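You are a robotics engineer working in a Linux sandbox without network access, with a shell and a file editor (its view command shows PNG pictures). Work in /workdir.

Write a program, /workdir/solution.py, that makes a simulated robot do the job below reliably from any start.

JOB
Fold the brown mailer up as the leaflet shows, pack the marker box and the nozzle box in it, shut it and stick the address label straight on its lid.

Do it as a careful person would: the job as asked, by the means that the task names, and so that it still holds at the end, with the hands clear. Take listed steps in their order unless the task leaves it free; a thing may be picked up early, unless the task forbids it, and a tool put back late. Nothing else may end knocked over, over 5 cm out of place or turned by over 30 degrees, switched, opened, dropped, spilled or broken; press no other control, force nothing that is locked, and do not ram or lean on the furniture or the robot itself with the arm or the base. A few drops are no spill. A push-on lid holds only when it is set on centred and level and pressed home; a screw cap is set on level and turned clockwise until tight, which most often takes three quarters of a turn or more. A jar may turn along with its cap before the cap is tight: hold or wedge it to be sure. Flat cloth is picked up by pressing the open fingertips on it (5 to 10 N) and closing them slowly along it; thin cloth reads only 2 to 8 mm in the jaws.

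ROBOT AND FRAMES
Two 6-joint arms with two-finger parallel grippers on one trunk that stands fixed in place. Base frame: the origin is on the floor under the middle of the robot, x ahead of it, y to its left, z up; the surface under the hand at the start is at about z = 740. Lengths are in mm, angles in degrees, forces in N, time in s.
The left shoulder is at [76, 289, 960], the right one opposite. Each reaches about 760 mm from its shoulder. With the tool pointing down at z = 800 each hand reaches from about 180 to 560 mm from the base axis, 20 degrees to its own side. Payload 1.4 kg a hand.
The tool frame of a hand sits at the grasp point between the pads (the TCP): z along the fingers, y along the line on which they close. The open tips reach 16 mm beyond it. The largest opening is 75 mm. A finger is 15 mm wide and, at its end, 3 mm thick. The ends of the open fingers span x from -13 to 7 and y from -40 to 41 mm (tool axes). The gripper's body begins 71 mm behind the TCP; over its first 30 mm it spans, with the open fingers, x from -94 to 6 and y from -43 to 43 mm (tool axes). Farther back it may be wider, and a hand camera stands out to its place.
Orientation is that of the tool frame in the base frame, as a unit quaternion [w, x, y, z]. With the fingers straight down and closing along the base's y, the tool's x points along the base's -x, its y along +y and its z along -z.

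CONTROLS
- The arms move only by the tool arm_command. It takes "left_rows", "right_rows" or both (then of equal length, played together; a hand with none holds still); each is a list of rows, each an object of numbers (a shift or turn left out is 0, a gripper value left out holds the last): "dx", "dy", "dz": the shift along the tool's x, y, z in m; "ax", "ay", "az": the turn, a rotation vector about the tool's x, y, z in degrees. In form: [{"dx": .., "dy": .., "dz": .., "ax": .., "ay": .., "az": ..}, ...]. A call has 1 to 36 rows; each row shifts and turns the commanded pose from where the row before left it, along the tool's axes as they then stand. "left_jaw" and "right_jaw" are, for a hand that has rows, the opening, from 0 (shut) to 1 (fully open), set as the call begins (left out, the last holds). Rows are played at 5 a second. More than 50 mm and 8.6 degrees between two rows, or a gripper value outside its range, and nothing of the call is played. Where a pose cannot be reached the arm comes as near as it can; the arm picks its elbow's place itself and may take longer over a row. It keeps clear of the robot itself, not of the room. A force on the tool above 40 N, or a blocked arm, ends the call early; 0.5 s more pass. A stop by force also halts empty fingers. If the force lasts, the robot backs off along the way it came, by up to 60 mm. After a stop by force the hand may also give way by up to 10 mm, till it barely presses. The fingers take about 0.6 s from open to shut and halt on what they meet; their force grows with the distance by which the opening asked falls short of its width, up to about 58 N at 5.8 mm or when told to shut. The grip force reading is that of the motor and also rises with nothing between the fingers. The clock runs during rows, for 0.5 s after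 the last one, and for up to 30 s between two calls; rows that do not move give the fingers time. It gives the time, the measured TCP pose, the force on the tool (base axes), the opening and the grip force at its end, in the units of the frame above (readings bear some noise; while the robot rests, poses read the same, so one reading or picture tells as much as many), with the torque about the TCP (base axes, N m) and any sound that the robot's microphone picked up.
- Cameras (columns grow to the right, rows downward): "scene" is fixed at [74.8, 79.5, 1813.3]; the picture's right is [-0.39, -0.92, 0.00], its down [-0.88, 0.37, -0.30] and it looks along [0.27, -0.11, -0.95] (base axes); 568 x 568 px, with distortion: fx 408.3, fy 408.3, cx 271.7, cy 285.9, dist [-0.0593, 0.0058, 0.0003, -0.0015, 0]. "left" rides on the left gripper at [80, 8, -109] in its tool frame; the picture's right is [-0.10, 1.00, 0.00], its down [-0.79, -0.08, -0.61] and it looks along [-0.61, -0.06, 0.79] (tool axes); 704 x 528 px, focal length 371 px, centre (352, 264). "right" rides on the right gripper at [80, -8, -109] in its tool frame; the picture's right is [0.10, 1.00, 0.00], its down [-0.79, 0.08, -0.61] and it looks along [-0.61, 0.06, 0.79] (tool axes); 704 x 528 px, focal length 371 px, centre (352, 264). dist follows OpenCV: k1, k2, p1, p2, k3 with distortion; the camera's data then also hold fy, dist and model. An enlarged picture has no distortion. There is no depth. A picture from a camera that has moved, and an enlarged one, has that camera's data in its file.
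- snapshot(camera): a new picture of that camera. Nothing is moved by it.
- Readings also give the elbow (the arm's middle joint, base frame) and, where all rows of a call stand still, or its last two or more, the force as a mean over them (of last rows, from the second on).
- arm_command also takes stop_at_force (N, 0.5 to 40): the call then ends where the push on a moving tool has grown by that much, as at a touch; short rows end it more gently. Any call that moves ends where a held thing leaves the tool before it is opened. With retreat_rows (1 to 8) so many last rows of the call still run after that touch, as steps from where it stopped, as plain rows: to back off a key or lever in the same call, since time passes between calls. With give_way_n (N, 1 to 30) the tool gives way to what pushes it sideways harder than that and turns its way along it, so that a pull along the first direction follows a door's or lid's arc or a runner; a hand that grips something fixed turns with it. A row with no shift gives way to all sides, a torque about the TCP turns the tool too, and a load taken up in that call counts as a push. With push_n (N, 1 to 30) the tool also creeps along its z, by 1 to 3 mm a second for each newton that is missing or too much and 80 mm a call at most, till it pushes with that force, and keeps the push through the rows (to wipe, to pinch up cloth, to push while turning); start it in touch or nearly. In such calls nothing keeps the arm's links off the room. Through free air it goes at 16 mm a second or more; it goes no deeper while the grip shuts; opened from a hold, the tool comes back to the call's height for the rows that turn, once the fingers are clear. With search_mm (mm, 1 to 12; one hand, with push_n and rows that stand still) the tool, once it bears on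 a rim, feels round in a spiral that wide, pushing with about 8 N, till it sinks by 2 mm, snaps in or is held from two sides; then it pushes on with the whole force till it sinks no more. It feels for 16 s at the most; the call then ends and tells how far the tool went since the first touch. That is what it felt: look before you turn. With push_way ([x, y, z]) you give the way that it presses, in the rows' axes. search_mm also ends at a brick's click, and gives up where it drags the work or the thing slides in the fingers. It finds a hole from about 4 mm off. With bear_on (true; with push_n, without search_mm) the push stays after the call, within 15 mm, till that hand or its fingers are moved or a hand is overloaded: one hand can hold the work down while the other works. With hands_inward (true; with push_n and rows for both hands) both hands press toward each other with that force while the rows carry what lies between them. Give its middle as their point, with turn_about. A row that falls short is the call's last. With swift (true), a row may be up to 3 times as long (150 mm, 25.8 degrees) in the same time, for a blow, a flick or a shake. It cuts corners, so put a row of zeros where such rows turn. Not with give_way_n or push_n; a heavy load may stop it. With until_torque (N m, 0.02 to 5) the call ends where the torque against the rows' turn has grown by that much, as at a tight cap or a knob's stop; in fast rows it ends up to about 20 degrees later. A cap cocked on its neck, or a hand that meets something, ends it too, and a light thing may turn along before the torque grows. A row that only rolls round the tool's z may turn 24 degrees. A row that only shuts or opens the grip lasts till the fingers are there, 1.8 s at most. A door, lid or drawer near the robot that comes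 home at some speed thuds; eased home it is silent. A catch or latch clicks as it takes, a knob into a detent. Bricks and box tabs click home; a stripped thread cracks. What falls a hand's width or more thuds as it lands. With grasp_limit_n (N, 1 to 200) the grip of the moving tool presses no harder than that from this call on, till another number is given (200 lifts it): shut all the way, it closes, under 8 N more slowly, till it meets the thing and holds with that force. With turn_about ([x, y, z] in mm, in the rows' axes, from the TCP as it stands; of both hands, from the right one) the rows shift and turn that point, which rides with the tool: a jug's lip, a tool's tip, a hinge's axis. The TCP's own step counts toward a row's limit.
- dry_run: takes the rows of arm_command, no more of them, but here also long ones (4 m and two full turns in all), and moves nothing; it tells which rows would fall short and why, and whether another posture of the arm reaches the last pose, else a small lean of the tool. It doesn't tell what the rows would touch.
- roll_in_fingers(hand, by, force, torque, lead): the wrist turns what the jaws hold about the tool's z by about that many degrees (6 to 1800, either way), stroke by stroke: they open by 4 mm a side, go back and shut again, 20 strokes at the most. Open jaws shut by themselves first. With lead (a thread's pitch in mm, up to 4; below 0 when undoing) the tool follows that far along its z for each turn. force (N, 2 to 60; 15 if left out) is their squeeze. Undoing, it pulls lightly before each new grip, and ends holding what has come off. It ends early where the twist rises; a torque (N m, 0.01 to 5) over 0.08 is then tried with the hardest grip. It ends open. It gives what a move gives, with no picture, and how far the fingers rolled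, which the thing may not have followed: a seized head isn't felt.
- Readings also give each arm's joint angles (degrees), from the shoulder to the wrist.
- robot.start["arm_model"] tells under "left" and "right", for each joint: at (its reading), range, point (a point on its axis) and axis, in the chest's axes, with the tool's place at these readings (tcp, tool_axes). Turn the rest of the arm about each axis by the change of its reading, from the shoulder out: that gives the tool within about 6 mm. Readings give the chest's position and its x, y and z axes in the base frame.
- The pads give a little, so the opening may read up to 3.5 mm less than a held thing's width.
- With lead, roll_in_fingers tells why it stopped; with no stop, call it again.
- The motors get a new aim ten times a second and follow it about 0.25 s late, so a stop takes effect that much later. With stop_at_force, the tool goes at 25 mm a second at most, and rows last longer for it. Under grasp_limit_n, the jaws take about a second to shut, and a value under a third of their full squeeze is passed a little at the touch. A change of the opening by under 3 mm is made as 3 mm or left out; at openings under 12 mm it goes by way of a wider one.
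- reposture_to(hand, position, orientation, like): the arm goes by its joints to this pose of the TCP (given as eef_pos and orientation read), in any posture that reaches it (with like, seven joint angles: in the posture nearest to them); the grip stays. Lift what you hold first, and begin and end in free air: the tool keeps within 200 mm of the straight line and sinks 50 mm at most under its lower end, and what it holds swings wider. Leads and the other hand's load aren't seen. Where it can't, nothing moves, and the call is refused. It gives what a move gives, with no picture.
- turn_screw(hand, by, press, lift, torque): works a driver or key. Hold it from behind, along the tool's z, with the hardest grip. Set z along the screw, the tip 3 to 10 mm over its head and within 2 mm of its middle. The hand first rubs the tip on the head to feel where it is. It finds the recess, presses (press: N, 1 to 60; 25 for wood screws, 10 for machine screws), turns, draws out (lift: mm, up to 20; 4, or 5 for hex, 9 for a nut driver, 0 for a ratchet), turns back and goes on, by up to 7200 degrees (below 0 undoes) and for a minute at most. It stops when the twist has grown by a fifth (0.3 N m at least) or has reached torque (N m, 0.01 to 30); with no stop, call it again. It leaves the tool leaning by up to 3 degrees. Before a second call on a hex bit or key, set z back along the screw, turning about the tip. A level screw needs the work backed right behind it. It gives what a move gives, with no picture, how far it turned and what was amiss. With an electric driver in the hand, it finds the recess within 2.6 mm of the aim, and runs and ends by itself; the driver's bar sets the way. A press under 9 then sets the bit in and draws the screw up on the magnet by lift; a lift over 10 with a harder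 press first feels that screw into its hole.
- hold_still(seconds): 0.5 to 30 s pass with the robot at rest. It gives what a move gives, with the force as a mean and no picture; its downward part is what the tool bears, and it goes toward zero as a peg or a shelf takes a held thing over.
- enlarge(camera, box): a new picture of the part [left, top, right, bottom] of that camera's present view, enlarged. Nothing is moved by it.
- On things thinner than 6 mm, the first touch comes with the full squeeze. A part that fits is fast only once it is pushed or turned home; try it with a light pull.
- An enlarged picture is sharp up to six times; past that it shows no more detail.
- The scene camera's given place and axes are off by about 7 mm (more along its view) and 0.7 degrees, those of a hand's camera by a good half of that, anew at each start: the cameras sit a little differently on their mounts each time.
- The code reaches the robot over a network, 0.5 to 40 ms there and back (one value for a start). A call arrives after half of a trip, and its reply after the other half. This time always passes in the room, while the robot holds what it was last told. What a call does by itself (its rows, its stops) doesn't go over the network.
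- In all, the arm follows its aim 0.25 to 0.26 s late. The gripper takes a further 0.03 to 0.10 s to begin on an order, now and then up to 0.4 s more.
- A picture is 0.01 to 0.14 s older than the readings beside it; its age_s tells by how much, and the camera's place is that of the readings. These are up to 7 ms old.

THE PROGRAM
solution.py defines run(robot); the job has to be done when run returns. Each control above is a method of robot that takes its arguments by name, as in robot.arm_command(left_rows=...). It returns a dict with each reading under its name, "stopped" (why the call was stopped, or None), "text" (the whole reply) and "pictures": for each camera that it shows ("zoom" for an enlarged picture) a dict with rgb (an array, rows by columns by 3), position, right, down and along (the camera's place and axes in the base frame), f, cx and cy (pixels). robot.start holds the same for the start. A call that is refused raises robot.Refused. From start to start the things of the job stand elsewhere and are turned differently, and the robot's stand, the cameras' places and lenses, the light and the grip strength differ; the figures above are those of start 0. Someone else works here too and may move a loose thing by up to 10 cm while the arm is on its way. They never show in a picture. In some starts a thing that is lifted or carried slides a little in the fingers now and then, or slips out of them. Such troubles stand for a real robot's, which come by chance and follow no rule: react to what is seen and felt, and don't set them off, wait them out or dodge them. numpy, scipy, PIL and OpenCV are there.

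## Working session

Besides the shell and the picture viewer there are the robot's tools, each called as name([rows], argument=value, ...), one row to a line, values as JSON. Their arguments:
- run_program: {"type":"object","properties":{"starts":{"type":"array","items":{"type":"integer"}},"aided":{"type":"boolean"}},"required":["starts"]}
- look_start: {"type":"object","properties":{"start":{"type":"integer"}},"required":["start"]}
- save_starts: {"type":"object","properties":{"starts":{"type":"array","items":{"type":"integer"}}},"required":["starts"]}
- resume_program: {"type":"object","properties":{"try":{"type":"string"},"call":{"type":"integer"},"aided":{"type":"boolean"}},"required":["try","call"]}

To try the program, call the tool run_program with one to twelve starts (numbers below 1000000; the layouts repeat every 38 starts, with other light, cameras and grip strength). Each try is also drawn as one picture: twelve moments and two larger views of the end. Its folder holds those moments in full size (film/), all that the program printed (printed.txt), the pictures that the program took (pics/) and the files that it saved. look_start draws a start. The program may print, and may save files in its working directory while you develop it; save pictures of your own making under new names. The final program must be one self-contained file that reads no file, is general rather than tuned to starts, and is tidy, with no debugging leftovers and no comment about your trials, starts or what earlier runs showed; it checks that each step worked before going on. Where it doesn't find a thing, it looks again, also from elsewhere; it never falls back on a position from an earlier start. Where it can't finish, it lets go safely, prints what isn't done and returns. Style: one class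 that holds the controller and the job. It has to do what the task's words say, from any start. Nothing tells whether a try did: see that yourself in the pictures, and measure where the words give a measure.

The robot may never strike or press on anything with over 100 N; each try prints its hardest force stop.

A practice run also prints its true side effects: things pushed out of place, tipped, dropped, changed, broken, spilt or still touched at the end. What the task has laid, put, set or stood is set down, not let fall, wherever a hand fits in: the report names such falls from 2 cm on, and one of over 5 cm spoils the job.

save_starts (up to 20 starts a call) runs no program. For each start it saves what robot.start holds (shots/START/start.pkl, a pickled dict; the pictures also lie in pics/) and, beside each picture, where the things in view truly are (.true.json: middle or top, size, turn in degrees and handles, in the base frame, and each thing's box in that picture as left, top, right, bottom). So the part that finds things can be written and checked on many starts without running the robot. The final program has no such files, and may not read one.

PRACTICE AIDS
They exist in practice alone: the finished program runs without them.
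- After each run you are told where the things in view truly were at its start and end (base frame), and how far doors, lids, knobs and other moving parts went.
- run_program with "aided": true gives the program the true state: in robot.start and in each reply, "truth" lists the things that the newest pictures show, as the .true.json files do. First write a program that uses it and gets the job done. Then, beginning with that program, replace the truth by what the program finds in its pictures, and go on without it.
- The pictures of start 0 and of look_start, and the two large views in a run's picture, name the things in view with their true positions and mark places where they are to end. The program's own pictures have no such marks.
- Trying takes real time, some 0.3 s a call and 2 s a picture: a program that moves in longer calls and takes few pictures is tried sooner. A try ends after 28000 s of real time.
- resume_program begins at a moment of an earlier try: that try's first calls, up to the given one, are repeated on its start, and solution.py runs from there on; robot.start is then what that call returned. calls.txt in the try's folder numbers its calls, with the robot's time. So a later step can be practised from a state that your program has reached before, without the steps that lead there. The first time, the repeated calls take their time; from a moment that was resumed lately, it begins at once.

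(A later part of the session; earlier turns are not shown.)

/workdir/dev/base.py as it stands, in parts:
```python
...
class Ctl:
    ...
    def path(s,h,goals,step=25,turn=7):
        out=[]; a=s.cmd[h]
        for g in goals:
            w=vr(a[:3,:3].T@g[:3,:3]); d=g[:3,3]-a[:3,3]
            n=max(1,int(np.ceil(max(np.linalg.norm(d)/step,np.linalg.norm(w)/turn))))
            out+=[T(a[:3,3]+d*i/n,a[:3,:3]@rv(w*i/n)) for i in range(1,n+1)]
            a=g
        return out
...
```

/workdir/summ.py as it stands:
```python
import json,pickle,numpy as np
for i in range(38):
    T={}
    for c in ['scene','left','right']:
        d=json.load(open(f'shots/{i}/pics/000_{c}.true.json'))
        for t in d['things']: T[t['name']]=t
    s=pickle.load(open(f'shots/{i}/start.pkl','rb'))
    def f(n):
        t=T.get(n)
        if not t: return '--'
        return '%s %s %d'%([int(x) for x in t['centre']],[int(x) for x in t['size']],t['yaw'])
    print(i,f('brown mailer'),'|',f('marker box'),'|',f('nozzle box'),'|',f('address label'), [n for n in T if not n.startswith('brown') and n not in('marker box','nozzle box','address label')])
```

```bash
cd /workdir; cat w/ops.py; cat w/dev.py; cat w/stub.py; cat solution.py
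```

```text
from ctl import *
from dev import Dev


class Ops(Ctl):
    def finger(self, p, R, toward, jaw, force=O):
        """A waypoint that puts the pad of the finger on the side `toward` at p."""
        back = -np.sign(R[:, 1] @ toward) * R[:, 1] * jaw / 2
        return self.place(p + back, R, force, np.cross(-back, force))

    def park(self, h):
        g = SIDE[h]
        self.travel(h, (pose([330, -g * 370, 900], tilt(unit([-1, -g * .7, 0]))), None))

    def hold(self, h, p, jaw=75, lean=35, force=18, turn=0):
        out = heading(turn * SIDE[h]) * SIDE[h]
        R, p = tilt(out, (-out, lean)), np.array([*p, 0.])
        self.travel(h, self.place(p + 30 * Z, R), jaw)
        self.move(h, [self.place(p + 12 * Z, R)])
        self.settle(h, 2)
        self.move(h, [self.place(p + 5 * Z, R), self.place(p + 4 * Z, R, -force * Z)], 12)

    def peel(self, h, name, along, length, camera, push=8, pull=3, side=0, top=45, lean=10, jaw=42, first=None):
        u = PANELS[name].out
        hinge = PANELS[name].hinge * [1, 1, 0] + along + (6 * np.sin(np.radians(side)) - 1) * Z

        def way(a, inward=0, up=0, out=0, high=0, leaning=None):
            R = tilt(camera, (-camera, side), (-u, lean + max(0, (leaning or a) - 12) * .55))
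            G = self.finger(hinge + swung(u, a, length + out) + high * Z, R, u, jaw)[0]
            return G, self.place(O, R, swung(u, a, -inward, up))[1]

        self.travel(h, way(0, out=8, high=30), jaw)
        first and first()
        self.move(h, [way(0, out=5, high=7)], 6)
        self.settle(h)
        self.move(h, [way(0, 0, -1.5, 4), way(0, 0, -3, 4)], 3)
        self.rep(h, 'landed'); self.see('', h, False)
        self.move(h, [way(0, 4, -3), way(0, push, -3)], 5)
        self.rep(h, 'pushed'); self.see('', h, False)
        self.move(h, [way(a, push * (1 - max(0, a - 20) / 80), pull * min(1, (a + 2) / 14))
                      for a in (0, 1, 2, 4, 7, 10, 14, 18, 24, 30, top)], 3)
        self.rep(h, 'peeled')
        self.wait(4)
        self.move(h, [way(top * .7, 4, 1, leaning=top), way(top * .45, leaning=top), way(top * .45, out=15, leaning=top),
                      way(top * .45, out=15, high=35, leaning=top)], 8)

    def fold(self, h, name, along, length, camera, side=0, force=3, lean=(20, 30), top=145, first=None):
        u, rest = PANELS[name].out, self.angles.get(name, 15)
        hinge = PANELS[name].hinge + along

        def way(a, inward=0, up=0, off=O):
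            p = hinge + swung(u, a, length) + swung(u, max(a, 85 - lean[0]), -13, -4)
            p[2] = max(p[2], 2.5 + 6 * np.sin(np.radians(side)))
            return self.place(p + off, tilt(camera, (-camera, side), (-u, np.interp(a, (30, 90), lean))), swung(u, a, -inward, up))

        self.travel(h, way(rest, off=28 * u + 30 * Z), 0)
        first and first()
        self.move(h, [way(rest, off=12 * u)], 8)
        self.settle(h, 1.5)
        self.move(h, [way(rest), way(rest, 3)] + [way(a, np.interp(a, (20, 60), (force, 0)), .8 * force)
                                                  for a in np.arange(rest + 4, max(60, rest + 5), 8)], 5)
        for a in np.linspace(72, top, 6):
            self.move(h, [way(a, 0, force)], 6)
            force = np.clip(force + .15 * (self.meant(h) - self.at(h))[:3, 3] @ swung(u, a, 0, 1), 1, 12)
        self.wait(8)
        self.move(h, [way(top - 75 * t, 0, force * (1 - t)) for t in (.2, .4, .6, .8, 1)] + [way(top - 75, off=8 * u + 40 * Z)], 10)

    def twist(self, h, side, skew=20):
        g, wall = SIDE[side], self.angles['front wall']

        def way(ear, wall=86, high=0, skew=0):
            up = swung(-Y, wall, 1)
            p = np.array([g * 89.9, -56.4, MID]) + up * (38 + high) + rot(up * g * ear) @ X * g * 28
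            return self.place(p, frame(-up, rot(up * g * (ear + skew)) @ X * -g))

        self.travel(h, way(0, wall, 50, skew), 32)
        self.move(h, [way(0, wall, 0, skew)], 10)
        self.settle(h, 1.5)
        self.grip(h, 0, 25)
        self.move(h, [way(a) for a in range(skew, 151, 10)], turn=5)
        self.wait(8)
        self.move(h, [way(a) for a in (135, 120, 105, 90, 85)])
        self.grip(h, 25)
        self.move(h, [way(85, high=55)])

    def swing(self, h, first=0, last=48, ear=85):
        """Takes the back ear and turns the back wall up against the table."""
        side = h
        g, rest = SIDE[side], self.angles.get('back wall', 0)
        slant = first - rest
        top = min(91, last - slant)

        def way(b, press=0, high=0, e=self.angles[side + ' back ear']):
            F = folded(np.eye(4), {'back wall': b, side + ' back ear': e})[side + ' back ear']
            z = F[:3, :3] @ heading(-slant * g) * -g
            x = F[:3, :3] @ rot(Z * -slant * g) @ -Y
            p = put(F, [g * (89.9 + 22), 56.4 + 26, MID]) - z * high
            return self.place(p, frame(z, x), -press * Z, X * press * (113 + p[1] - 56.4))

        self.travel(h, way(rest, high=55), 26)
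        self.move(h, [way(rest)], 10)
        self.settle(h, 1.5)
        self.grip(h, 0)
        self.move(h, [way(b, min(3, .2 * (b - rest)) if rest < 5 else 2 * (b - rest) / (top - rest)) for b in np.linspace(rest, top, 10)[1:]], turn=3)
        self.rep(h, 'swung'); self.see('top %d' % top, upd=False)
        if top > 86:
            return True
        self.wait(8)
        end = max(rest, .65 * (top - 13))
        self.move(h, [way(b, 2 * (b - end) / (top - end)) for b in np.linspace(top, end, 5)[1:]], turn=4)
        self.grip(h, 26)
        self.move(h, [way(end, high=55)])

    def bear(self, h, G, press=0, high=0):
        """Sends a hand that holds the mailer to G, raised by `high` or pressing the mailer down."""
        self.move(h, [self.place(G[:3, 3] + high * Z, G[:3, :3], -press * Z)], 8)

    def carry(self, h, M):
        """Sets the mailer, which the hand holds, down at M."""
        held = self.meant(h)
        self.bear(h, held, high=8)
        self.M = M
        self.bear(h, held, high=8)
        self.bear(h, held, 2)

    def roll(self, h, high, jaw=50):
        """Raises a side wall, rolls it over the ears and presses its tabs home, while the other hand holds the mailer."""
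        g = OTHER[h]
        u, held = SIDE[h] * X, self.meant(g)
        hinge = 93.2 * u + MID * Z

        def way(p, lean, force=O, jaw=jaw, side=38, y=6):
            return self.finger(p + y * Y, tilt(-Y, (Y, side), (-u, lean)), -u, jaw, force)

        def rising(a, force=1.5, off=O, jaw=jaw):
            lean = np.interp(a, (10, 60), (30, 20))
            p = hinge + swung(u, a, 135) + swung(u, max(a, 85 - lean), -np.interp(a, (20, 90), (17, 28)), -4)
            return way(p + off, lean, swung(u, a, 0, force), jaw, np.interp(a, (10, 70), (8, 38)), np.interp(a, (15, 60), (20, 6)))

        def astride(z, press=0):
            R = tilt(-Y, (Y, 46))
            return self.place(90 * u + 28 * Y + z * Z, R, -press * Z, np.cross(R @ [6, 0, -87], -press * Z))

        self.travel(h, rising(9, 0, 20 * u + 35 * Z, 0), 0)
        self.bear(g, held, high=high)
        self.move(h, [rising(9, 0, 15 * u, 0)], 8)
        self.settle(h, 1.5)
        self.move(h, [rising(9, 0, jaw=0), rising(18, 1, jaw=0)], 6)
        self.rep(h, 'under'); self.see('under', upd=False)
        self.bear(g, held, 8)
        self.rep(g, 'bear'); self.see('bear')
        self.move(h, [rising(a, jaw=0) for a in np.linspace(24, 60, 6)], 8)
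        for width in np.linspace(14, jaw, 3):
            self.jaw[h] = width
            self.move(h, [rising(60, jaw=width)] * 2, 8)
        self.move(h, [rising(a) for a in (70, 80, 90)], 8)
        self.rep(h, 'up'); self.see('up', upd=False)
        top = hinge + 65 * Z - 3 * u
        self.move(h, [way(top + swung(u, a, 42, -4), 20, swung(u, a, 0, 3)) for a in (105, 130, 155, 180)] +
                  [way(hinge - 45 * u + z * Z, lean, -3 * Z, side=side, y=y) for z, lean, side, y in ((50, 12, 40, 10), (36, 6, 43, 16), (26, 3, 46, 22))], 8)
        self.rep(h, 'down'); self.see('down', upd=False)
        self.jaw[h] = 13
        self.move(h, [astride(26)] * 2, 4, grasp_limit_n=200)
        self.rep(h, 'shut'); self.see('shut', upd=False)
        for press in (14, 18, 22):
            self.move(h, [astride(16, 3), astride(14, press)], 5)
            self.heard = ''
            self.grip(h, 0, 35)
            self.grip(h, 17)
            self.rep(h, 'press'); self.see('press', upd=False)
            if 'click' in self.heard:
                break
        self.move(h, [astride(20)], 8)


class Job(Dev, Ops):
    pass
import os, pickle, sys
from geo import *
np.set_printoptions(precision=1,suppress=True,linewidth=170)
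def newarm(a):
    m={k:list(np.insert(v,2,v[0],axis=0)) for k,v in (('at',a.at),('range',a.rng),('point',a.pt),('axis',a.ax))}
    m['tcp']=a.tool[:3,3]; m['tool_axes']=a.tool[:3,:3].T; return Arm(m,np.eye(4))
class Dev:
    n=0
    def call(s,name,**k):
        r=super().call(name,**k); s.n+=1
        extra=[l for l in r.get('text','').split('\n') if not l.startswith(('time','left_','right_','chest','left joints','right joints','stops so far'))]
        if extra and name in('arm_command','hold_still','reposture_to'): print('  >>',s.n,' | '.join(extra)[:300])
        return r
    def save(s):
        os.makedirs('st',exist_ok=True); pickle.dump({k:v for k,v in s.__dict__.items() if k not in('robot','reading')},open(f'st/{s.n}.pkl','wb'))
    def mark(s,tag): s.wait(.5); s.save(); print('== MARK',tag,s.n)
    @classmethod
    def resume(c,robot,run,n):
        sys.path.append('/workdir/dev'); d=pickle.load(open(f'/workdir/runs/{run}/st/{n}.pkl','rb')); s=c.__new__(c)
        if 'qg' in d:
            d=dict(n=d['n'],arm={h:newarm(a) for h,a in d['arm'].items()},offset=d['off'],shift=d['fix'],aim={h:a@Arm.TIP for h,a in d['aim'].items()},sent=d['qa'],goal=d['qg'],way=d['way'],load=d['load'],M=d['M'],sc=d['sc'],
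                   angles={k:t['now'] for k,t in d['truth'].items() if 'now' in t},jaw={'left':75.,'right':25.},random=np.random.default_rng(0),
                   things={'feeder':(pose([504,-383,777],rot(Z*-95)),np.array([60,59,38])),'leaflet':(pose([705,330,873]),np.array([97,210,133])),'board':(pose([440,350,754],rot(Z*32)),np.array([85,100,14]))})
        d.setdefault('adrift',{h:False for h in HANDS}); s.__dict__=d; s.robot=robot; s.reading=robot.start
        if type(robot).__name__=='Stub': robot.sync(s)
        return s
    def see(s,tag='',cam='scene',upd=True,w=260):
        if cam=='scene':
            sc=s.sc; C=pose(sc['position'],np.c_[sc['right'],sc['down'],sc['along']]); Q=put(inv(C),put(s.M,[0,20,30])); u=Q[:2]/Q[2]*sc['f']+[sc['cx'],sc['cy']]; w=sc['f']*w/Q[2]
            r=s.call('enlarge',camera='scene',box=[float(np.clip(v,0,567)) for v in(*(u-w),*(u+w))])
        else: r=s.call('snapshot',camera=cam)
        s.truth={t['name'].replace('brown mailer ',''):t for t in r.get('truth',[])}
        new={n:t['now'] for n,t in s.truth.items() if 'now' in t}; ch={n:a for n,a in new.items() if abs(a-s.angles.get(n,0))>1.5}; s.angles.update(new)
        m=s.truth.get('brown mailer')
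        if s.truth: print(s.n,tag,' '.join('%s=%d'%(''.join(w[0] for w in n.split()),a) for n,a in sorted(ch.items())),'| M',m and (put(inv(s.M),m['centre']).round(),m['yaw'],m['tilt']))
        if m and upd: s.M=pose([*m['centre'][:2],740],rot(Z*m['yaw']))
    def rep(s,h,tag=''):
        print(s.n,tag,h[0],'tip',s.at(h)[:3,3],'err',(s.at(h)-s.meant(h))[:3,3],'F',s.force(h),'w',s.reading[h+'_width'])
import sys,runpy,time; sys.path.insert(0,'/workdir/w')
from dev import *
from ctl import *
class Stub:
    class Refused(Exception): pass
    def __init__(s,k):
        s.start=pickle.load(open(f'/workdir/shots/{k}/start.pkl','rb')); s.r=dict(s.start); s.job=None; s.quiet=False; s.low={}
        c=Ctl(s); s.A=c.arm; s.P=dict(c.aim); s.q=dict(c.goal)
    def sync(s,j):
        s.job=j; s.P=dict(j.aim); s.q=dict(j.goal); s.report(); j.reading=s.r
    def report(s):
        s.r=dict(s.r); s.r['text']='time'
        for h in HANDS:
            F=s.A[h].fk(s.q[h])@inv(Arm.TIP); s.r[h+'_eef_pos']=F[:3,3]; s.r[h+'_orientation']=np.roll(Rotation.from_matrix(F[:3,:3]).as_quat(),1); s.r[h+'_joint angles']=np.insert(s.q[h],2,0)
        return s.r
    def arm_command(s,**k):
        j=s.job
        for h in HANDS:
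            if h+'_jaw' in k: s.r[h+'_width']=max(2.3,75*k[h+'_jaw'])
            for w in k.get(h+'_rows',[]):
                assert np.linalg.norm([w['dx'],w['dy'],w['dz']])<=.05 and np.linalg.norm([w['ax'],w['ay'],w['az']])<=8.6
            if h+'_rows' in k: s.q[h]=j.goal[h]
        return s.report()
    def hold_still(s,**k): return s.r
    def reposture_to(s,**k): return s.r
    def snapshot(s,camera): return dict(pictures={camera:s.start['pictures'][camera]},truth=[])
    def enlarge(s,camera,box): return dict(pictures={'zoom':s.start['pictures'][camera]},truth=[])
def watch():
    old=Ctl.follow
    def follow(j,h,path,**k):
        q=np.array([p[0] for p in path]); C,R=j.spheres(h,q,j.jaw[h]); g=OTHER[h]; D,S=j.spheres(g,j.goal[g],j.jaw[g])
        low={'arms':(np.linalg.norm(C[...,None,:]-D,axis=-1)-S-R[:,None]).min(),'plat':box_gap(C,R,PLATFORM).min(),'table':(C[...,2]-R-740)[:,:13].min()+5}
        low.update({n:box_gap(C,R,b).min() for n,b in j.things.items()})
        low.update({n:box_gap(C[:,:13],R[:13],(F@PANELS[n].box[0],PANELS[n].box[1])).min()+5 for n,F in folded(j.M,j.angles).items()})
        qq=np.array([p[0]+j.arm[h].yielding(*p) for p in path]); C2,R2=j.arm[h].spheres(qq,j.jaw[h]); low['cmdplat']=box_gap(C2,R2,PLATFORM).min()
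        low={n:round(v) for n,v in low.items() if v<12}
        if low: print('  ',j.n+1,h,sys._getframe(2).f_code.co_name,sys._getframe(2).f_lineno,low)
        return old(j,h,path,**k)
    Ctl.follow=follow
if __name__=='__main__':
    os.makedirs('/tmp/stub',exist_ok=True); os.chdir('/tmp/stub'); r=Stub(int(sys.argv[1])); watch(); Dev.rep=lambda *a,**k:None; t=time.time()
    runpy.run_path('/workdir/solution.py')['run'](r); print('end %.1fs'%(time.time()-t))
import sys; sys.path.insert(0,'/workdir/w')
from ops import *
def run(robot):
    s=Job.resume(robot,'040_start35',327); s.see()
    s.roll('left',36); s.angles.update({'left outer wall':90,'left wall top':90,'left inner wall':90}); s.grip('left',0); s.mark('left rolled')
    s.grip('right',22); s.lift('right',70,unit([0,-.5,1])); s.see()
    s.carry('left',pose([390,10,740],rot(Z*-90))); s.see()
    s.roll('right',28); s.angles.update({'right outer wall':90,'right wall top':90,'right inner wall':90}); s.mark('right rolled')
    s.grip('left',22)
    for h in HANDS: s.lift(h,75,unit([0,-.5,1])); s.park(h)
    s.see(); s.mark('tray')
```

```bash
cd /workdir; ls runs | tail -5; ls runs/049_start35 runs/049_start35/pics | tail -40; cat dev/vis.py dev/lay.py dev/mont.py; python - <<'E'
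import json
d=json.load(open('shots/35/pics/000_scene.true.json')) if __import__('os').path.exists('shots/35/pics/000_scene.true.json') else None
print(json.dumps(d)[:3500])
E
```

```text
045_start35
046_start35
047_start35
048_start35
049_start35
film
film.png
pics
printed.txt
solution.py
st

runs/049_start35/pics:
388_zoom.json
388_zoom.png
395_zoom.json
395_zoom.png
397_zoom.json
397_zoom.png
403_zoom.json
403_zoom.png
405_zoom.json
405_zoom.png
407_zoom.json
407_zoom.png
412_zoom.json
412_zoom.png
418_zoom.json
418_zoom.png
422_zoom.json
422_zoom.png
431_zoom.json
431_zoom.png
433_zoom.json
433_zoom.png
440_zoom.json
440_zoom.png
442_zoom.json
442_zoom.png
444_zoom.json
444_zoom.png
448_zoom.json
448_zoom.png
457_zoom.json
457_zoom.png
from base import *
import cv2
from scipy.ndimage import map_coordinates
HALF=[(0,-110.5),(6,-112),(10,-116),(12,-121.2),(89,-121.2),(91,-119),(117,-117.5),(142,-103),(142,-64),(138,-59.5),None,
      (145,-57.3),(158,-57.3),None,(162,-53.7),(228,-51),(228,-42),(230.7,-38),(230.7,-21),(228,-17),(228,17),(230.7,21),(230.7,38),(228,42),(228,51),(162,53.7),None,(158,57.3),(145,57.3),None,
      (138,59.5),(142,64),(142,103),(117,117.5),(96,119),None,(96,128),(108,135),(120,146),(129,157),(138,171),(138,205),(84,225),None,(77.5,233),(77.5,272),(75.5,280),(72,285),(65,290),(57,291),(0,291)]
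def outline(step=5):
    P=[];N=[]
    for a,b in zip(HALF,HALF[1:]):
        if a is None or b is None: continue
        a=np.array(a,float);b=np.array(b,float);L=np.linalg.norm(b-a);n=max(1,int(L/step))
        for t in (np.arange(n)+.5)/n:
            d=(b-a)/L
            for s in(1,-1):
                P.append([s*(a+(b-a)*t)[0],(a+(b-a)*t)[1],0]);N.append([s*d[1],-d[0],0])
    return np.array(P),np.array(N)
def campose(p):
    R=np.c_[p['right'],p['down'],p['along']];U,_,V=np.linalg.svd(R);return T(p['position'],U@V)
def proj(p,C,P):
    Q=(P-C[:3,3])@C[:3,:3]; z=np.maximum(Q[...,2],1)
    return np.stack([Q[...,0]/z*p['f']+p['cx'],Q[...,1]/z*p['f']+p['cy']],-1)
def ap(M,P): return np.asarray(P,float)@M[:3,:3].T+M[:3,3]
GRIP=np.array([(0,528),(20,410),(85,320),(215,225),(247,192),(262,200),(258,300),(240,385),(352,398),(352,425),(440,430),(440,240),(452,212),(468,216),(555,335),(645,410),(560,528)])
def gripmask(h):
    m=np.zeros((528,704),'u1'); g=GRIP.copy()
    if h=='left': g[:,0]=703-g[:,0]
    cv2.fillPoly(m,[g],1); return cv2.dilate(m,np.ones((21,21),'u1'))
def cardness(rgb):
    f=cv2.GaussianBlur(rgb.astype('f4'),(0,0),0.8); return (f[...,0]-f[...,2])/(f.sum(-1)+40)
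def samp(F,u): return map_coordinates(F,[u[...,1],u[...,0]],order=1,mode='nearest')
def fitcam(p,C,M,mask,ranges=(45,35,25,15,10,6,4,3,3)):
    F=cardness(p['rgb']); P,N=outline(4); P=ap(M,P); N=N@M[:3,:3].T; H,W=F.shape
    for rg in ranges:
        u=proj(p,C,P); t=proj(p,C,P+np.cross([0,0,1],N))-u; t/=np.linalg.norm(t,axis=1)[:,None]+1e-9
        n=np.c_[t[:,1],-t[:,0]]; n*=np.sign(((proj(p,C,P+N)-u)*n).sum(1))[:,None]
        ok=(u[:,0]>3)&(u[:,0]<W-4)&(u[:,1]>3)&(u[:,1]<H-4)
        ok[ok]=mask[u[ok,1].astype(int),u[ok,0].astype(int)]==0
        s=np.arange(-rg-2,rg+2.1,.5); L=u[ok,None]+n[ok,None]*s[None,:,None]
        v=samp(F,L); g=(v[:,:-6]-v[:,6:])*(samp(mask.astype('f4'),L[:,3:-3])<.01)
        k=g.argmax(1); i=np.arange(len(k)); st=g[i,k]; kk=np.clip(k,1,g.shape[1]-2)
        a,b,c=g[i,kk-1],g[i,kk],g[i,kk+1]
        d=s[3:-3][kk]+.5*np.clip(.5*(a-c)/(a-2*b+c-1e-9),-1,1)
        good=st>0.04; Pk=P[ok][good]; nk=n[ok][good]; tg=(u[ok]+n[ok]*d[:,None])[good]
        for it in range(4):
            res=lambda x:((proj(p,C@T(x[:3],rv(x[3:])),Pk)-tg)*nk).sum(1)
            r=res(np.zeros(6)); J=np.array([(res(e*.01)-r)/.01 for e in np.eye(6)]).T
            w=1/(1+(r/max(.6,rg/5))**2)
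            x=-np.linalg.solve(J.T@(J*w[:,None])+np.diag([.1]*3+[2]*3)*rg/5,J.T@(w*r)); C=C@T(x[:3],rv(x[3:]))
    return C,np.median(abs(r)),(abs(r)<1.5).sum(),ok.sum(),(Pk,r)
def find_tips(p,h):
    out=[]
    for u0,v0 in (((250,205),(457,222)) if h=='right' else ((247,222),(454,205))):
        x0,y0=u0-40,v0-40; w=cv2.resize(p['rgb'][y0:y0+110,x0:x0+80],None,fx=4,fy=4,interpolation=cv2.INTER_CUBIC).astype('f4')
        f=w[...,0]; hi=np.percentile(f[:160],60); lo=np.percentile(f[-60:],12)
        m=cv2.morphologyEx((f<(hi+lo)/2+.08*(hi-lo)).astype('u1'),cv2.MORPH_OPEN,np.ones((9,9),'u1'))
        n,l,st,_=cv2.connectedComponentsWithStats(m); k=1+np.argmax(st[1:,4]); ys,xs=np.nonzero(l==k); top=ys.min()
        out.append([x0+(xs[ys<top+12].mean()+.5)/4-.5,y0+top/4-.5])
    return np.array(out)
from vis import *
def truth(i):
    D={}
    for c in ('scene','left','right'):
        for t in json.load(open(f'/workdir/shots/{i}/pics/000_{c}.true.json'))['things']: D[t['name']]=t
    return D
def sproj(p,P):
    C=campose(p); Q=(P-C[:3,3])@C[:3,:3]; x=Q[...,0]/Q[...,2]; y=Q[...,1]/Q[...,2]
    d=p.get('dist',[0]*5); r=x*x+y*y; k=1+d[0]*r+d[1]*r*r+d[4]*r**3
    return np.stack([(x*k+2*d[2]*x*y+d[3]*(r+2*x*x))*p['f']+p['cx'],(y*k+d[2]*(r+2*y*y)+2*d[3]*x*y)*p.get('fy',p['f'])+p['cy']],-1)
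def top(p,step=5,z=740):
    xs=np.arange(900,50,-step); ys=np.arange(700,-700,-step); P=np.stack([*np.meshgrid(xs,ys,indexing='ij'),np.full((len(xs),len(ys)),z)],-1)
    u=sproj(p,P).astype('f4'); return cv2.remap(p['rgb'],u[...,0],u[...,1],cv2.INTER_LINEAR)
if __name__=='__main__':
    ims=[]
    for i in range(38):
        s=pickle.load(open(f'/workdir/shots/{i}/start.pkl','rb')); im=np.ascontiguousarray(top(s['pictures']['scene'])); f=lambda x,y:(int((700-y)/5),int((900-x)/5))
        H=np.array([p for p in HALF if p]); O=np.r_[H,H[::-1]*[-1,1]]
        cv2.polylines(im,[np.array([f(360+b,-a) for a,b in O])],True,(255,0,0),1); cv2.putText(im,str(i),(2,14),0,.5,(255,255,0),2); ims.append(im)
    ims+=[ims[0]*0]*4
    cv2.imwrite('/tmp/m.png',np.vstack([np.hstack(ims[k:k+6]) for k in range(0,42,6)])[...,::-1])
import sys
from PIL import Image, ImageDraw
import os
def mont(files,cols=3,scale=1.0,out='/tmp/m.png',crop=None):
    ims=[Image.open(f).convert('RGB') for f in files]
    if crop: ims=[i.crop(crop) for i in ims]
    ims=[i.resize((int(i.width*scale),int(i.height*scale)),Image.LANCZOS) for i in ims]
    w=max(i.width for i in ims);h=max(i.height for i in ims)
    W=Image.new('RGB',(w*min(cols,len(ims)),h*((len(ims)+cols-1)//cols)))
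    for k,i in enumerate(ims):
        ImageDraw.Draw(i).text((3,3),os.path.basename(files[k])[:-4],fill=(255,255,0))
        W.paste(i,((k%cols)*w,(k//cols)*h))
    W.save(out)
if __name__=='__main__':
    mont(sys.argv[3:],int(sys.argv[1]),float(sys.argv[2]))
{"time_s": 0.0, "things": [{"name": "brown mailer", "centre": [408.0, -31.0, 741.0], "size": [186.0, 113.0, 3.0], "yaw": -90.0, "tilt": 0, "foot_top_z": [740.0, 743.0], "box": [248, 281, 330, 329]}, {"name": "marker box", "centre": [412.0, 330.0, 758.0], "size": [48.0, 135.0, 20.0], "yaw": 32.0, "tilt": 0, "foot_top_z": [748.0, 768.0], "box": [100, 295, 126, 315]}, {"name": "brown mailer inside", "top": [412.0, -31.0, 743.0], "size": [142.0, 86.0], "yaw": -90.0}, {"name": "nozzle box", "centre": [483.0, 375.0, 758.0], "size": [46.0, 75.0, 20.0], "yaw": 32.0, "tilt": 0, "foot_top_z": [748.0, 768.0], "box": [95, 259, 134, 294]}, {"name": "address label", "centre": [463.0, -379.0, 815.0], "size": [50.0, 85.0, 0.0], "yaw": -95.0, "tilt": 0, "foot_top_z": [814.0, 816.0], "box": [430, 249, 454, 285]}, {"name": "brown mailer right front ear", "centre": [321.0, -147.0, 741.0], "handles": [[325.0, -166.0, 741.0]], "moves": "turns", "axis": [-1.0, 0.0, 0.0], "pivot": [319.0, -122.0, 741.0], "now": -0.0, "shut_open": [90.0, 0.0], "box": [329, 327, 353, 353]}, {"name": "brown mailer front wall", "centre": [319.0, -32.0, 741.0], "moves": "turns", "axis": [0.0, 1.0, 0.0], "pivot": [351.0, -31.0, 741.0], "now": 0.0, "shut_open": [90.0, 0.0], "box": [250, 327, 331, 356]}, {"name": "brown mailer right outer wall", "centre": [408.0, -157.0, 741.0], "moves": "turns", "axis": [-1.0, 0.0, 0.0], "pivot": [408.0, -125.0, 741.0], "now": -0.0, "shut_open": [90.0, 0.0], "box": [327, 283, 359, 327]}, {"name": "brown mailer right wall top",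 "centre": [409.0, -193.0, 741.0], "moves": "turns", "axis": [-1.0, 0.0, 0.0], "pivot": [409.0, -190.0, 741.0], "now": 0.0, "shut_open": [90.0, 0.0]}, {"name": "brown mailer right inner wall", "centre": [409.0, -228.0, 741.0], "handles": [[409.0, -253.0, 741.0]], "moves": "turns", "axis": [-1.0, 0.0, 0.0], "pivot": [409.0, -196.0, 741.0], "now": 0.0, "shut_open": [90.0, 0.0], "box": [361, 295, 389, 324]}, {"name": "brown mailer left front ear", "centre": [320.0, 83.0, 741.0], "handles": [[324.0, 103.0, 741.0]], "moves": "turns", "axis": [1.0, 0.0, 0.0], "pivot": [318.0, 58.0, 741.0], "now": -0.0, "shut_open": [90.0, 0.0], "box": [228, 330, 251, 355]}, {"name": "brown mailer left wall top", "centre": [407.0, 131.0, 741.0], "moves": "turns", "axis": [1.0, 0.0, 0.0], "pivot": [407.0, 127.0, 741.0], "now": 0.0, "shut_open": [90.0, 0.0], "box": [217, 299, 221, 328]}, {"name": "brown mailer left inner wall", "centre": [407.0, 166.0, 741.0], "handles": [[407.0, 190.0, 741.0]], "moves": "turns", "axis": [1.0, 0.0, 0.0], "pivot": [407.0, 134.0, 741.0], "now": 0.0, "shut_open": [90.0, 0.0], "box": [189, 298, 217, 328]}, {"name": "brown mailer left outer wall", "centre": [407.0, 95.0, 741.0], "moves": "turns", "axis": [1.0, 0.0, 0.0], "pivot": [408.0, 62.0, 741.0], "now": -0.0, "shut_open": [90.0, 0.0], "box": [220, 282, 249, 330]}, {"name": "brown mailer right back ear", "centre": [496.0, -146.0, 741.0], "handles": [[492.0, -165.0, 741.0]], "moves": "turns", "axis": [-1.0, 0.0, 0.0], "pivot": [498.0, -121.0, 741.0], "now": 0.0, "shut_open": [90.0, 0.0]}, {"name": "brown mailer back wall", "centre": [497.0, -31.0, 741.0], "moves": "turns", "axis": [0.0, -1.0, 0.0], "pivot": [464.0, -31.0, 741.0], "now": -0.0, "shut_open": [90.0, 0.0], "box": [248, 255, 324, 282]}]}
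```

View /workdir/runs/049_start35/film.png

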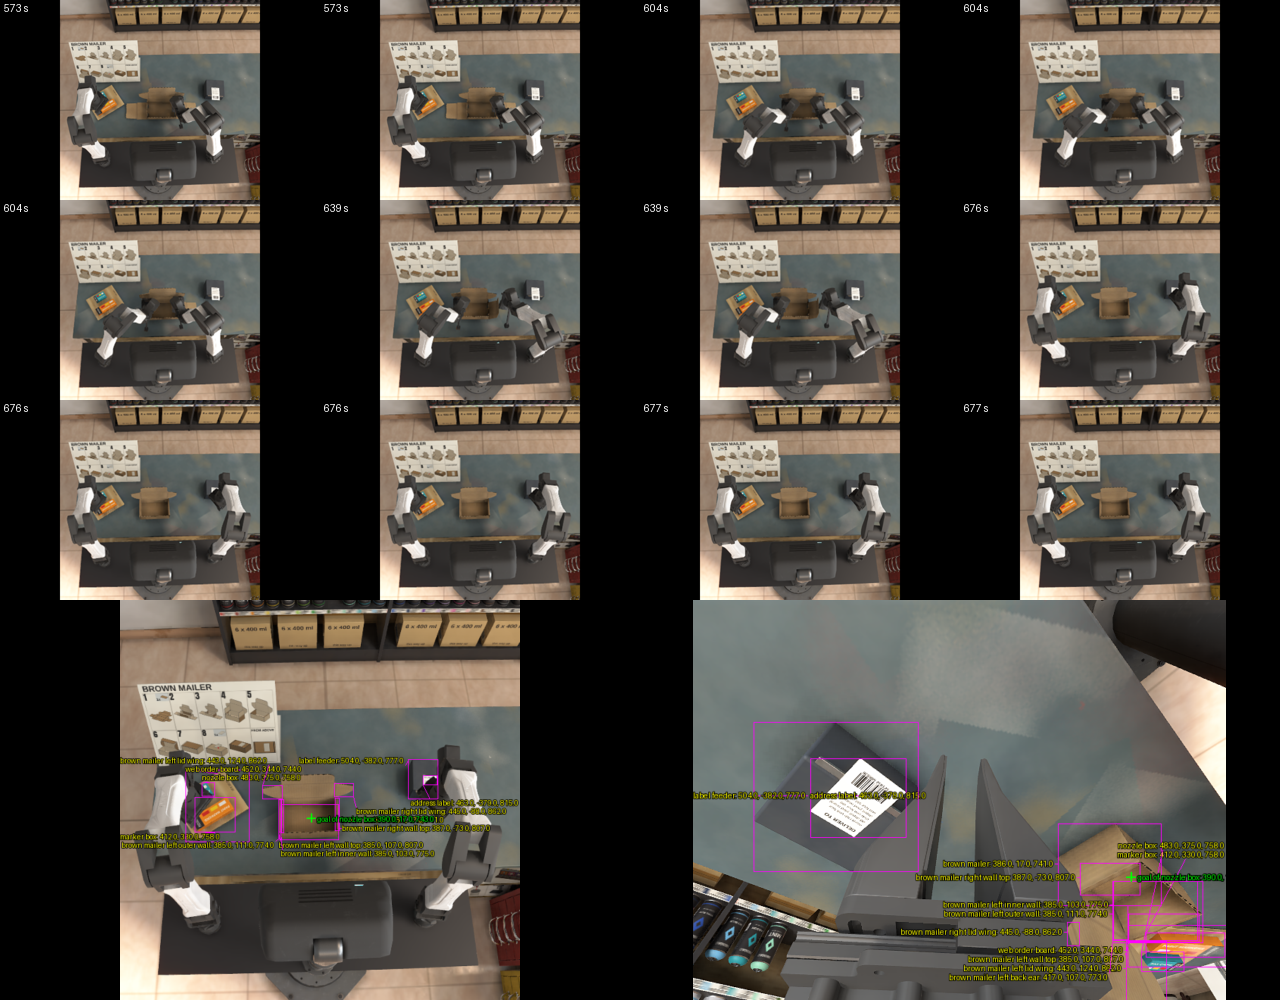

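```bash
cd /workdir; cat /tmp/t.py; tail -30 runs/049_start35/printed.txt; ls runs/049_start35/st; ls pics start0 start0/pics; python summ.py | head -45
```

```text
import sys; sys.path.insert(0,'/workdir/w')
from stub import *
from ops import *
import itertools
r=Stub(35); s=Job.resume(r,'049_start35',395)
tray={n:90 for n in PANELS if any(k in n for k in('wall','ear'))}
def pinch(name,angles,a,r,along,slant,cam):
    P=PANELS[name]; F=folded(np.eye(4),{**angles,name:a})[name]; t=np.cross(P.out,Z)
    e=unit(along); d=-(P.out*np.sin(np.radians(slant))+e*np.cos(np.radians(slant))); x=cam*(P.out*np.cos(np.radians(slant))-e*np.sin(np.radians(slant)))
    return F@pose(P.hinge+P.out*r+along,frame(d,x))
def test(h,Gs,As,other,skip):
    q=None; low=1e9; lim=1e9; what=None
    for G,A in zip(Gs,As):
        q=s.solve(h,s.M@G,q)
        if q is None: return None
        lim=min(lim,np.minimum(q-s.arm[h].range[:,0],s.arm[h].range[:,1]-q).min())
        C,R=s.spheres(h,q,4); d={'plat':box_gap(C,R,PLATFORM),'table':(C[:,2]-R-740).min()}
        if other is not None: D,S=s.spheres(OTHER[h],other,9); d['arm']=(np.linalg.norm(C[:,None]-D,axis=-1)-S-R[:,None]).min()
        for n,F in folded(s.M,A).items():
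            if n not in skip: d[n]=box_gap(C,R,(F@PANELS[n].box[0],PANELS[n].box[1]))
        n=min(d,key=d.get)
        if d[n]<low: low,what=d[n],n
    return round(low),what,round(lim)
if __name__=='__main__':
  for x,y,yaw in ((400,-20,-90),(400,-20,-120),(400,-20,-60),(450,-20,-90)):
    s.M=pose([x,y,740],rot(Z*yaw)); print('M',x,y,yaw)
    for h in ('right','left'):
      for sl,cam in itertools.product((0,15,30,45,60),(1,-1)):
        ts=np.linspace(0,145,9); Gs=[pinch('tuck flap',tray,t,32,X*SIDE[h]*55,sl,cam) for t in ts]
        res=test(h,Gs,[{**tray,'tuck flap':t} for t in ts],None,('tuck flap',))
        if res: print('  tuck',h,sl,cam,res)
    for sl in (20,30,45,60):
        ts=np.linspace(0,150,9); Gs=[pinch('right lid wing',tray,t,33,Y*195,sl,1) for t in ts]
        print('  wing',sl,test('right',Gs,[{**tray,'right lid wing':t} for t in ts],None,('right lid wing',)))
336 bear r tip [93.7 28.5 26. ] err [ 2.9 -9.5 -1.4] F [ 1.6 -4.  12.9] w 2.1
337 bear bw=89 liw=5 low=7 lwt=15 | M (array([ 3., -4.,  2.]), -91.0, 0)
342 up l tip [-115.8   10.   102.1] err [4.9 4.  2.3] F [-2.8 -1.5 -0.1] w 49.8
343 up lbe=88 lfe=87 low=82 lwt=18 rbe=88 | M (array([ 3., -4.,  1.]), -87.0, 0)
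344 down l tip [-74.3  13.1  16.3] err [-1.1 -8.9 -9.8] F [-1.1 -0.9  1.8] w 49.9
345 down lfe=89 liw=70 low=90 lwt=77 | M (array([ 3., -4.,  1.]), -87.0, 0)
346 shut l tip [-88.8  24.   20.4] err [ 1.2 -4.  -5.6] F [ 0.3 -0.5 -3. ] w 13.1
347 shut liw=107 lwt=69 rbe=86 | M (array([1., 0., 1.]), -89.0, 0)
  >> 350 heard: click, click
350 press l tip [-89.1  22.7  12.2] err [ 0.9 -5.3 -1.8] F [ 0.3 -2.8 18.1] w 16.9
351 press liw=98 lwt=81 | M (array([1., 0., 1.]), -89.0, 0)
== MARK left rolled 354
357  liw=98 lwt=81 | M (array([1., 1., 2.]), -90.0, 0)
361   | M (array([ 0., -4.,  1.]), -91.0, 0)
369 under r tip [218.7  17.5  29.7] err [ 3.1 -1.6  3. ] F [ 1.9  2.8 -1.6] w 0.0
370 under fw=88 riw=4 row=8 rwt=5 | M (array([-7., -1., 23.]), -90.0, 2)
371 bear l tip [-99.2  26.3  16. ] err [-8.2 -4.7 -4. ] F [-2.5 -4.5 13.1] w 8.7
372 bear  | M (array([-10.,  -2.,   2.]), -92.0, 0)
377 up r tip [115.5   8.  105.7] err [-5.2  2.   5.8] F [ 2.6 -1.5  1.1] w 49.8
378 up rfe=87 riw=9 row=73 rwt=35 | M (array([0., 0., 1.]), -92.0, 0)
379 down r tip [74.7 10.9 20. ] err [  1.6 -11.1  -6.1] F [ 0.7 -0.5  3. ] w 49.9
380 down rbe=89 riw=46 row=88 rwt=98 | M (array([0., 0., 1.]), -92.0, 0)
381 shut r tip [88.  18.5 23. ] err [-2.  -9.5 -3. ] F [-1.  -0.5 -2.3] w 14.0
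382 shut riw=102 rwt=71 | M (array([1., 3., 2.]), -90.0, 0)
  >> 385 heard: click, click
385 press r tip [88.3 18.1 11.9] err [-1.7 -9.9 -2.1] F [-0.9 -2.2 16.2] w 16.5
386 press riw=91 rwt=88 | M (array([1., 3., 1.]), -90.0, 0)
== MARK right rolled 388
394  liw=93 lwt=85 | M (array([3., 2., 1.]), -89.0, 0)
== MARK tray 395
354.pkl
388.pkl
395.pkl
pics:

start0:
pics

start0/pics:
000_left.json
000_left.png
000_right.json
000_right.png
000_scene.json
000_scene.png
0 [382, -150, 741] [186, 113, 3] -122 | [382, 368, 758] [48, 135, 20] -46 | [440, 308, 758] [46, 75, 20] -46 | [463, -479, 815] [50, 85, 0] -68 []
1 [477, 57, 741] [186, 113, 3] -64 | [522, 435, 758] [48, 135, 20] 27 | [597, 473, 758] [46, 75, 20] 27 | [647, -278, 815] [50, 85, 0] -83 []
2 [400, -154, 741] [186, 113, 3] -84 | [456, 243, 758] [48, 135, 20] -148 | [385, 198, 758] [46, 75, 20] -148 | [468, -418, 815] [50, 85, 0] -126 []
3 [424, -50, 741] [186, 113, 3] -106 | [463, 416, 758] [48, 135, 20] -130 | [408, 352, 758] [46, 75, 20] -130 | [443, -287, 815] [50, 85, 0] -115 []
4 [272, 5, 741] [186, 113, 3] -93 | [361, 427, 758] [48, 135, 20] -87 | [365, 343, 758] [46, 75, 20] -87 | [358, -413, 815] [50, 85, 0] -59 []
5 [365, -44, 741] [186, 113, 3] -100 | [281, 346, 758] [48, 135, 20] 41 | [345, 401, 758] [46, 75, 20] 41 | [354, -411, 815] [50, 85, 0] -68 ['label feeder', 'web order board', 'web order leaflet']
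6 [455, -174, 741] [186, 113, 3] -108 | [460, 273, 758] [48, 135, 20] -139 | [397, 218, 758] [46, 75, 20] -139 | [506, -484, 815] [50, 85, 0] -69 ['web order board']
7 [429, -138, 741] [186, 113, 3] -102 | [436, 293, 758] [48, 135, 20] 82 | [448, 376, 758] [46, 75, 20] 82 | [554, -444, 815] [50, 85, 0] -115 ['web order board']
8 [418, -154, 741] [186, 113, 3] -105 | [411, 289, 758] [48, 135, 20] 153 | [336, 327, 758] [46, 75, 20] 153 | [385, -485, 815] [50, 85, 0] -80 ['web order board']
9 [487, -97, 741] [186, 113, 3] -113 | [498, 334, 758] [48, 135, 20] -88 | [501, 250, 758] [46, 75, 20] -88 | [545, -381, 815] [50, 85, 0] -98 ['web order board']
10 [368, -25, 741] [186, 113, 3] -88 | [394, 466, 758] [48, 135, 20] -68 | [425, 388, 758] [46, 75, 20] -68 | [484, -400, 815] [50, 85, 0] -70 []
11 [427, 43, 741] [186, 113, 3] -113 | [385, 406, 758] [48, 135, 20] -8 | [468, 394, 758] [46, 75, 20] -8 | [516, -371, 815] [50, 85, 0] -59 ['web order board']
12 [472, -11, 741] [186, 113, 3] -118 | [520, 389, 758] [48, 135, 20] -112 | [488, 312, 758] [46, 75, 20] -112 | [516, -431, 815] [50, 85, 0] -98 ['web order board']
13 [287, 113, 741] [186, 113, 3] -102 | [345, 510, 758] [48, 135, 20] -28 | [419, 471, 758] [46, 75, 20] -28 | [417, -276, 815] [50, 85, 0] -60 []
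14 [368, -129, 741] [186, 113, 3] -77 | [398, 247, 758] [48, 135, 20] 77 | [418, 328, 758] [46, 75, 20] 77 | [495, -453, 815] [50, 85, 0] -75 []
15 [352, -96, 741] [186, 113, 3] -88 | [396, 333, 758] [48, 135, 20] -107 | [371, 253, 758] [46, 75, 20] -107 | [400, -486, 815] [50, 85, 0] -96 ['web order board']
16 [282, -9, 741] [186, 113, 3] -120 | [369, 345, 758] [48, 135, 20] -154 | [293, 309, 758] [46, 75, 20] -154 | -- []
17 [476, 15, 741] [186, 113, 3] -120 | [422, 301, 758] [48, 135, 20] 30 | [495, 343, 758] [46, 75, 20] 30 | [546, -380, 815] [50, 85, 0] -85 ['web order board']
18 [278, 24, 741] [186, 113, 3] -101 | [410, 493, 758] [48, 135, 20] -160 | [331, 465, 758] [46, 75, 20] -160 | [382, -331, 815] [50, 85, 0] -77 []
19 [425, -7, 741] [186, 113, 3] -122 | [412, 367, 758] [48, 135, 20] 103 | [392, 449, 758] [46, 75, 20] 103 | [483, -347, 815] [50, 85, 0] -116 ['web order board', 'label feeder']
20 [431, -94, 741] [186, 113, 3] -68 | [483, 335, 758] [48, 135, 20] -48 | [539, 273, 758] [46, 75, 20] -48 | [585, -403, 815] [50, 85, 0] -59 ['web order board']
21 [368, -92, 741] [186, 113, 3] -80 | [506, 294, 758] [48, 135, 20] -123 | [460, 223, 758] [46, 75, 20] -123 | [481, -483, 815] [50, 85, 0] -56 []
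22 [467, -180, 741] [186, 113, 3] -100 | [482, 166, 758] [48, 135, 20] 81 | [496, 248, 758] [46, 75, 20] 81 | [556, -513, 815] [50, 85, 0] -87 ['web order board']
23 [365, 56, 741] [186, 113, 3] -93 | [427, 455, 758] [48, 135, 20] -65 | [463, 379, 758] [46, 75, 20] -65 | [530, -334, 815] [50, 85, 0] -99 []
24 [447, -25, 741] [186, 113, 3] -54 | [443, 370, 758] [48, 135, 20] 26 | [518, 406, 758] [46, 75, 20] 26 | [567, -350, 815] [50, 85, 0] -124 ['web order board']
25 [470, 5, 741] [186, 113, 3] -96 | [653, 351, 758] [48, 135, 20] -166 | [571, 330, 758] [46, 75, 20] -166 | [632, -367, 815] [50, 85, 0] -123 []
26 [473, -37, 741] [186, 113, 3] -119 | [506, 414, 758] [48, 135, 20] -91 | [505, 330, 758] [46, 75, 20] -91 | [534, -321, 815] [50, 85, 0] -103 ['web order board', 'label feeder']
27 [443, -13, 741] [186, 113, 3] -119 | [489, 385, 758] [48, 135, 20] 118 | [451, 459, 758] [46, 75, 20] 118 | [561, -268, 815] [50, 85, 0] -129 ['web order board']
28 [367, 80, 741] [186, 113, 3] -109 | [422, 478, 758] [48, 135, 20] 22 | [500, 510, 758] [46, 75, 20] 22 | [430, -309, 815] [50, 85, 0] -80 ['web order board']
29 [370, -145, 741] [186, 113, 3] -105 | [306, 312, 758] [48, 135, 20] -76 | [327, 231, 758] [46, 75, 20] -76 | [440, -448, 815] [50, 85, 0] -90 []
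30 [356, -171, 741] [186, 113, 3] -113 | [347, 242, 758] [48, 135, 20] 48 | [403, 304, 758] [46, 75, 20] 48 | [375, -500, 815] [50, 85, 0] -66 []
31 [325, -120, 741] [186, 113, 3] -73 | [348, 263, 758] [48, 135, 20] 176 | [264, 269, 758] [46, 75, 20] 176 | [338, -429, 815] [50, 85, 0] -103 []
32 [284, -226, 741] [186, 113, 3] -83 | [314, 192, 758] [48, 135, 20] 89 | [316, 276, 758] [46, 75, 20] 89 | [384, -447, 815] [50, 85, 0] -108 []
33 [430, -177, 741] [186, 113, 3] -100 | [430, 357, 758] [48, 135, 20] -109 | [403, 278, 758] [46, 75, 20] -109 | [534, -420, 815] [50, 85, 0] -86 []
34 [376, -113, 741] [186, 113, 3] -96 | [476, 280, 758] [48, 135, 20] 138 | [413, 336, 758] [46, 75, 20] 138 | [436, -479, 815] [50, 85, 0] -107 []
35 [408, -31, 741] [186, 113, 3] -90 | [412, 330, 758] [48, 135, 20] 32 | [483, 375, 758] [46, 75, 20] 32 | [463, -379, 815] [50, 85, 0] -95 []
36 [448, 85, 741] [186, 113, 3] -124 | [497, 435, 758] [48, 135, 20] -145 | [428, 387, 758] [46, 75, 20] -145 | [457, -351, 815] [50, 85, 0] -84 ['web order board']
37 [380, -65, 741] [186, 113, 3] -96 | [403, 277, 758] [48, 135, 20] 83 | [413, 360, 758] [46, 75, 20] 83 | [536, -386, 815] [50, 85, 0] -66 ['web order board']
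```

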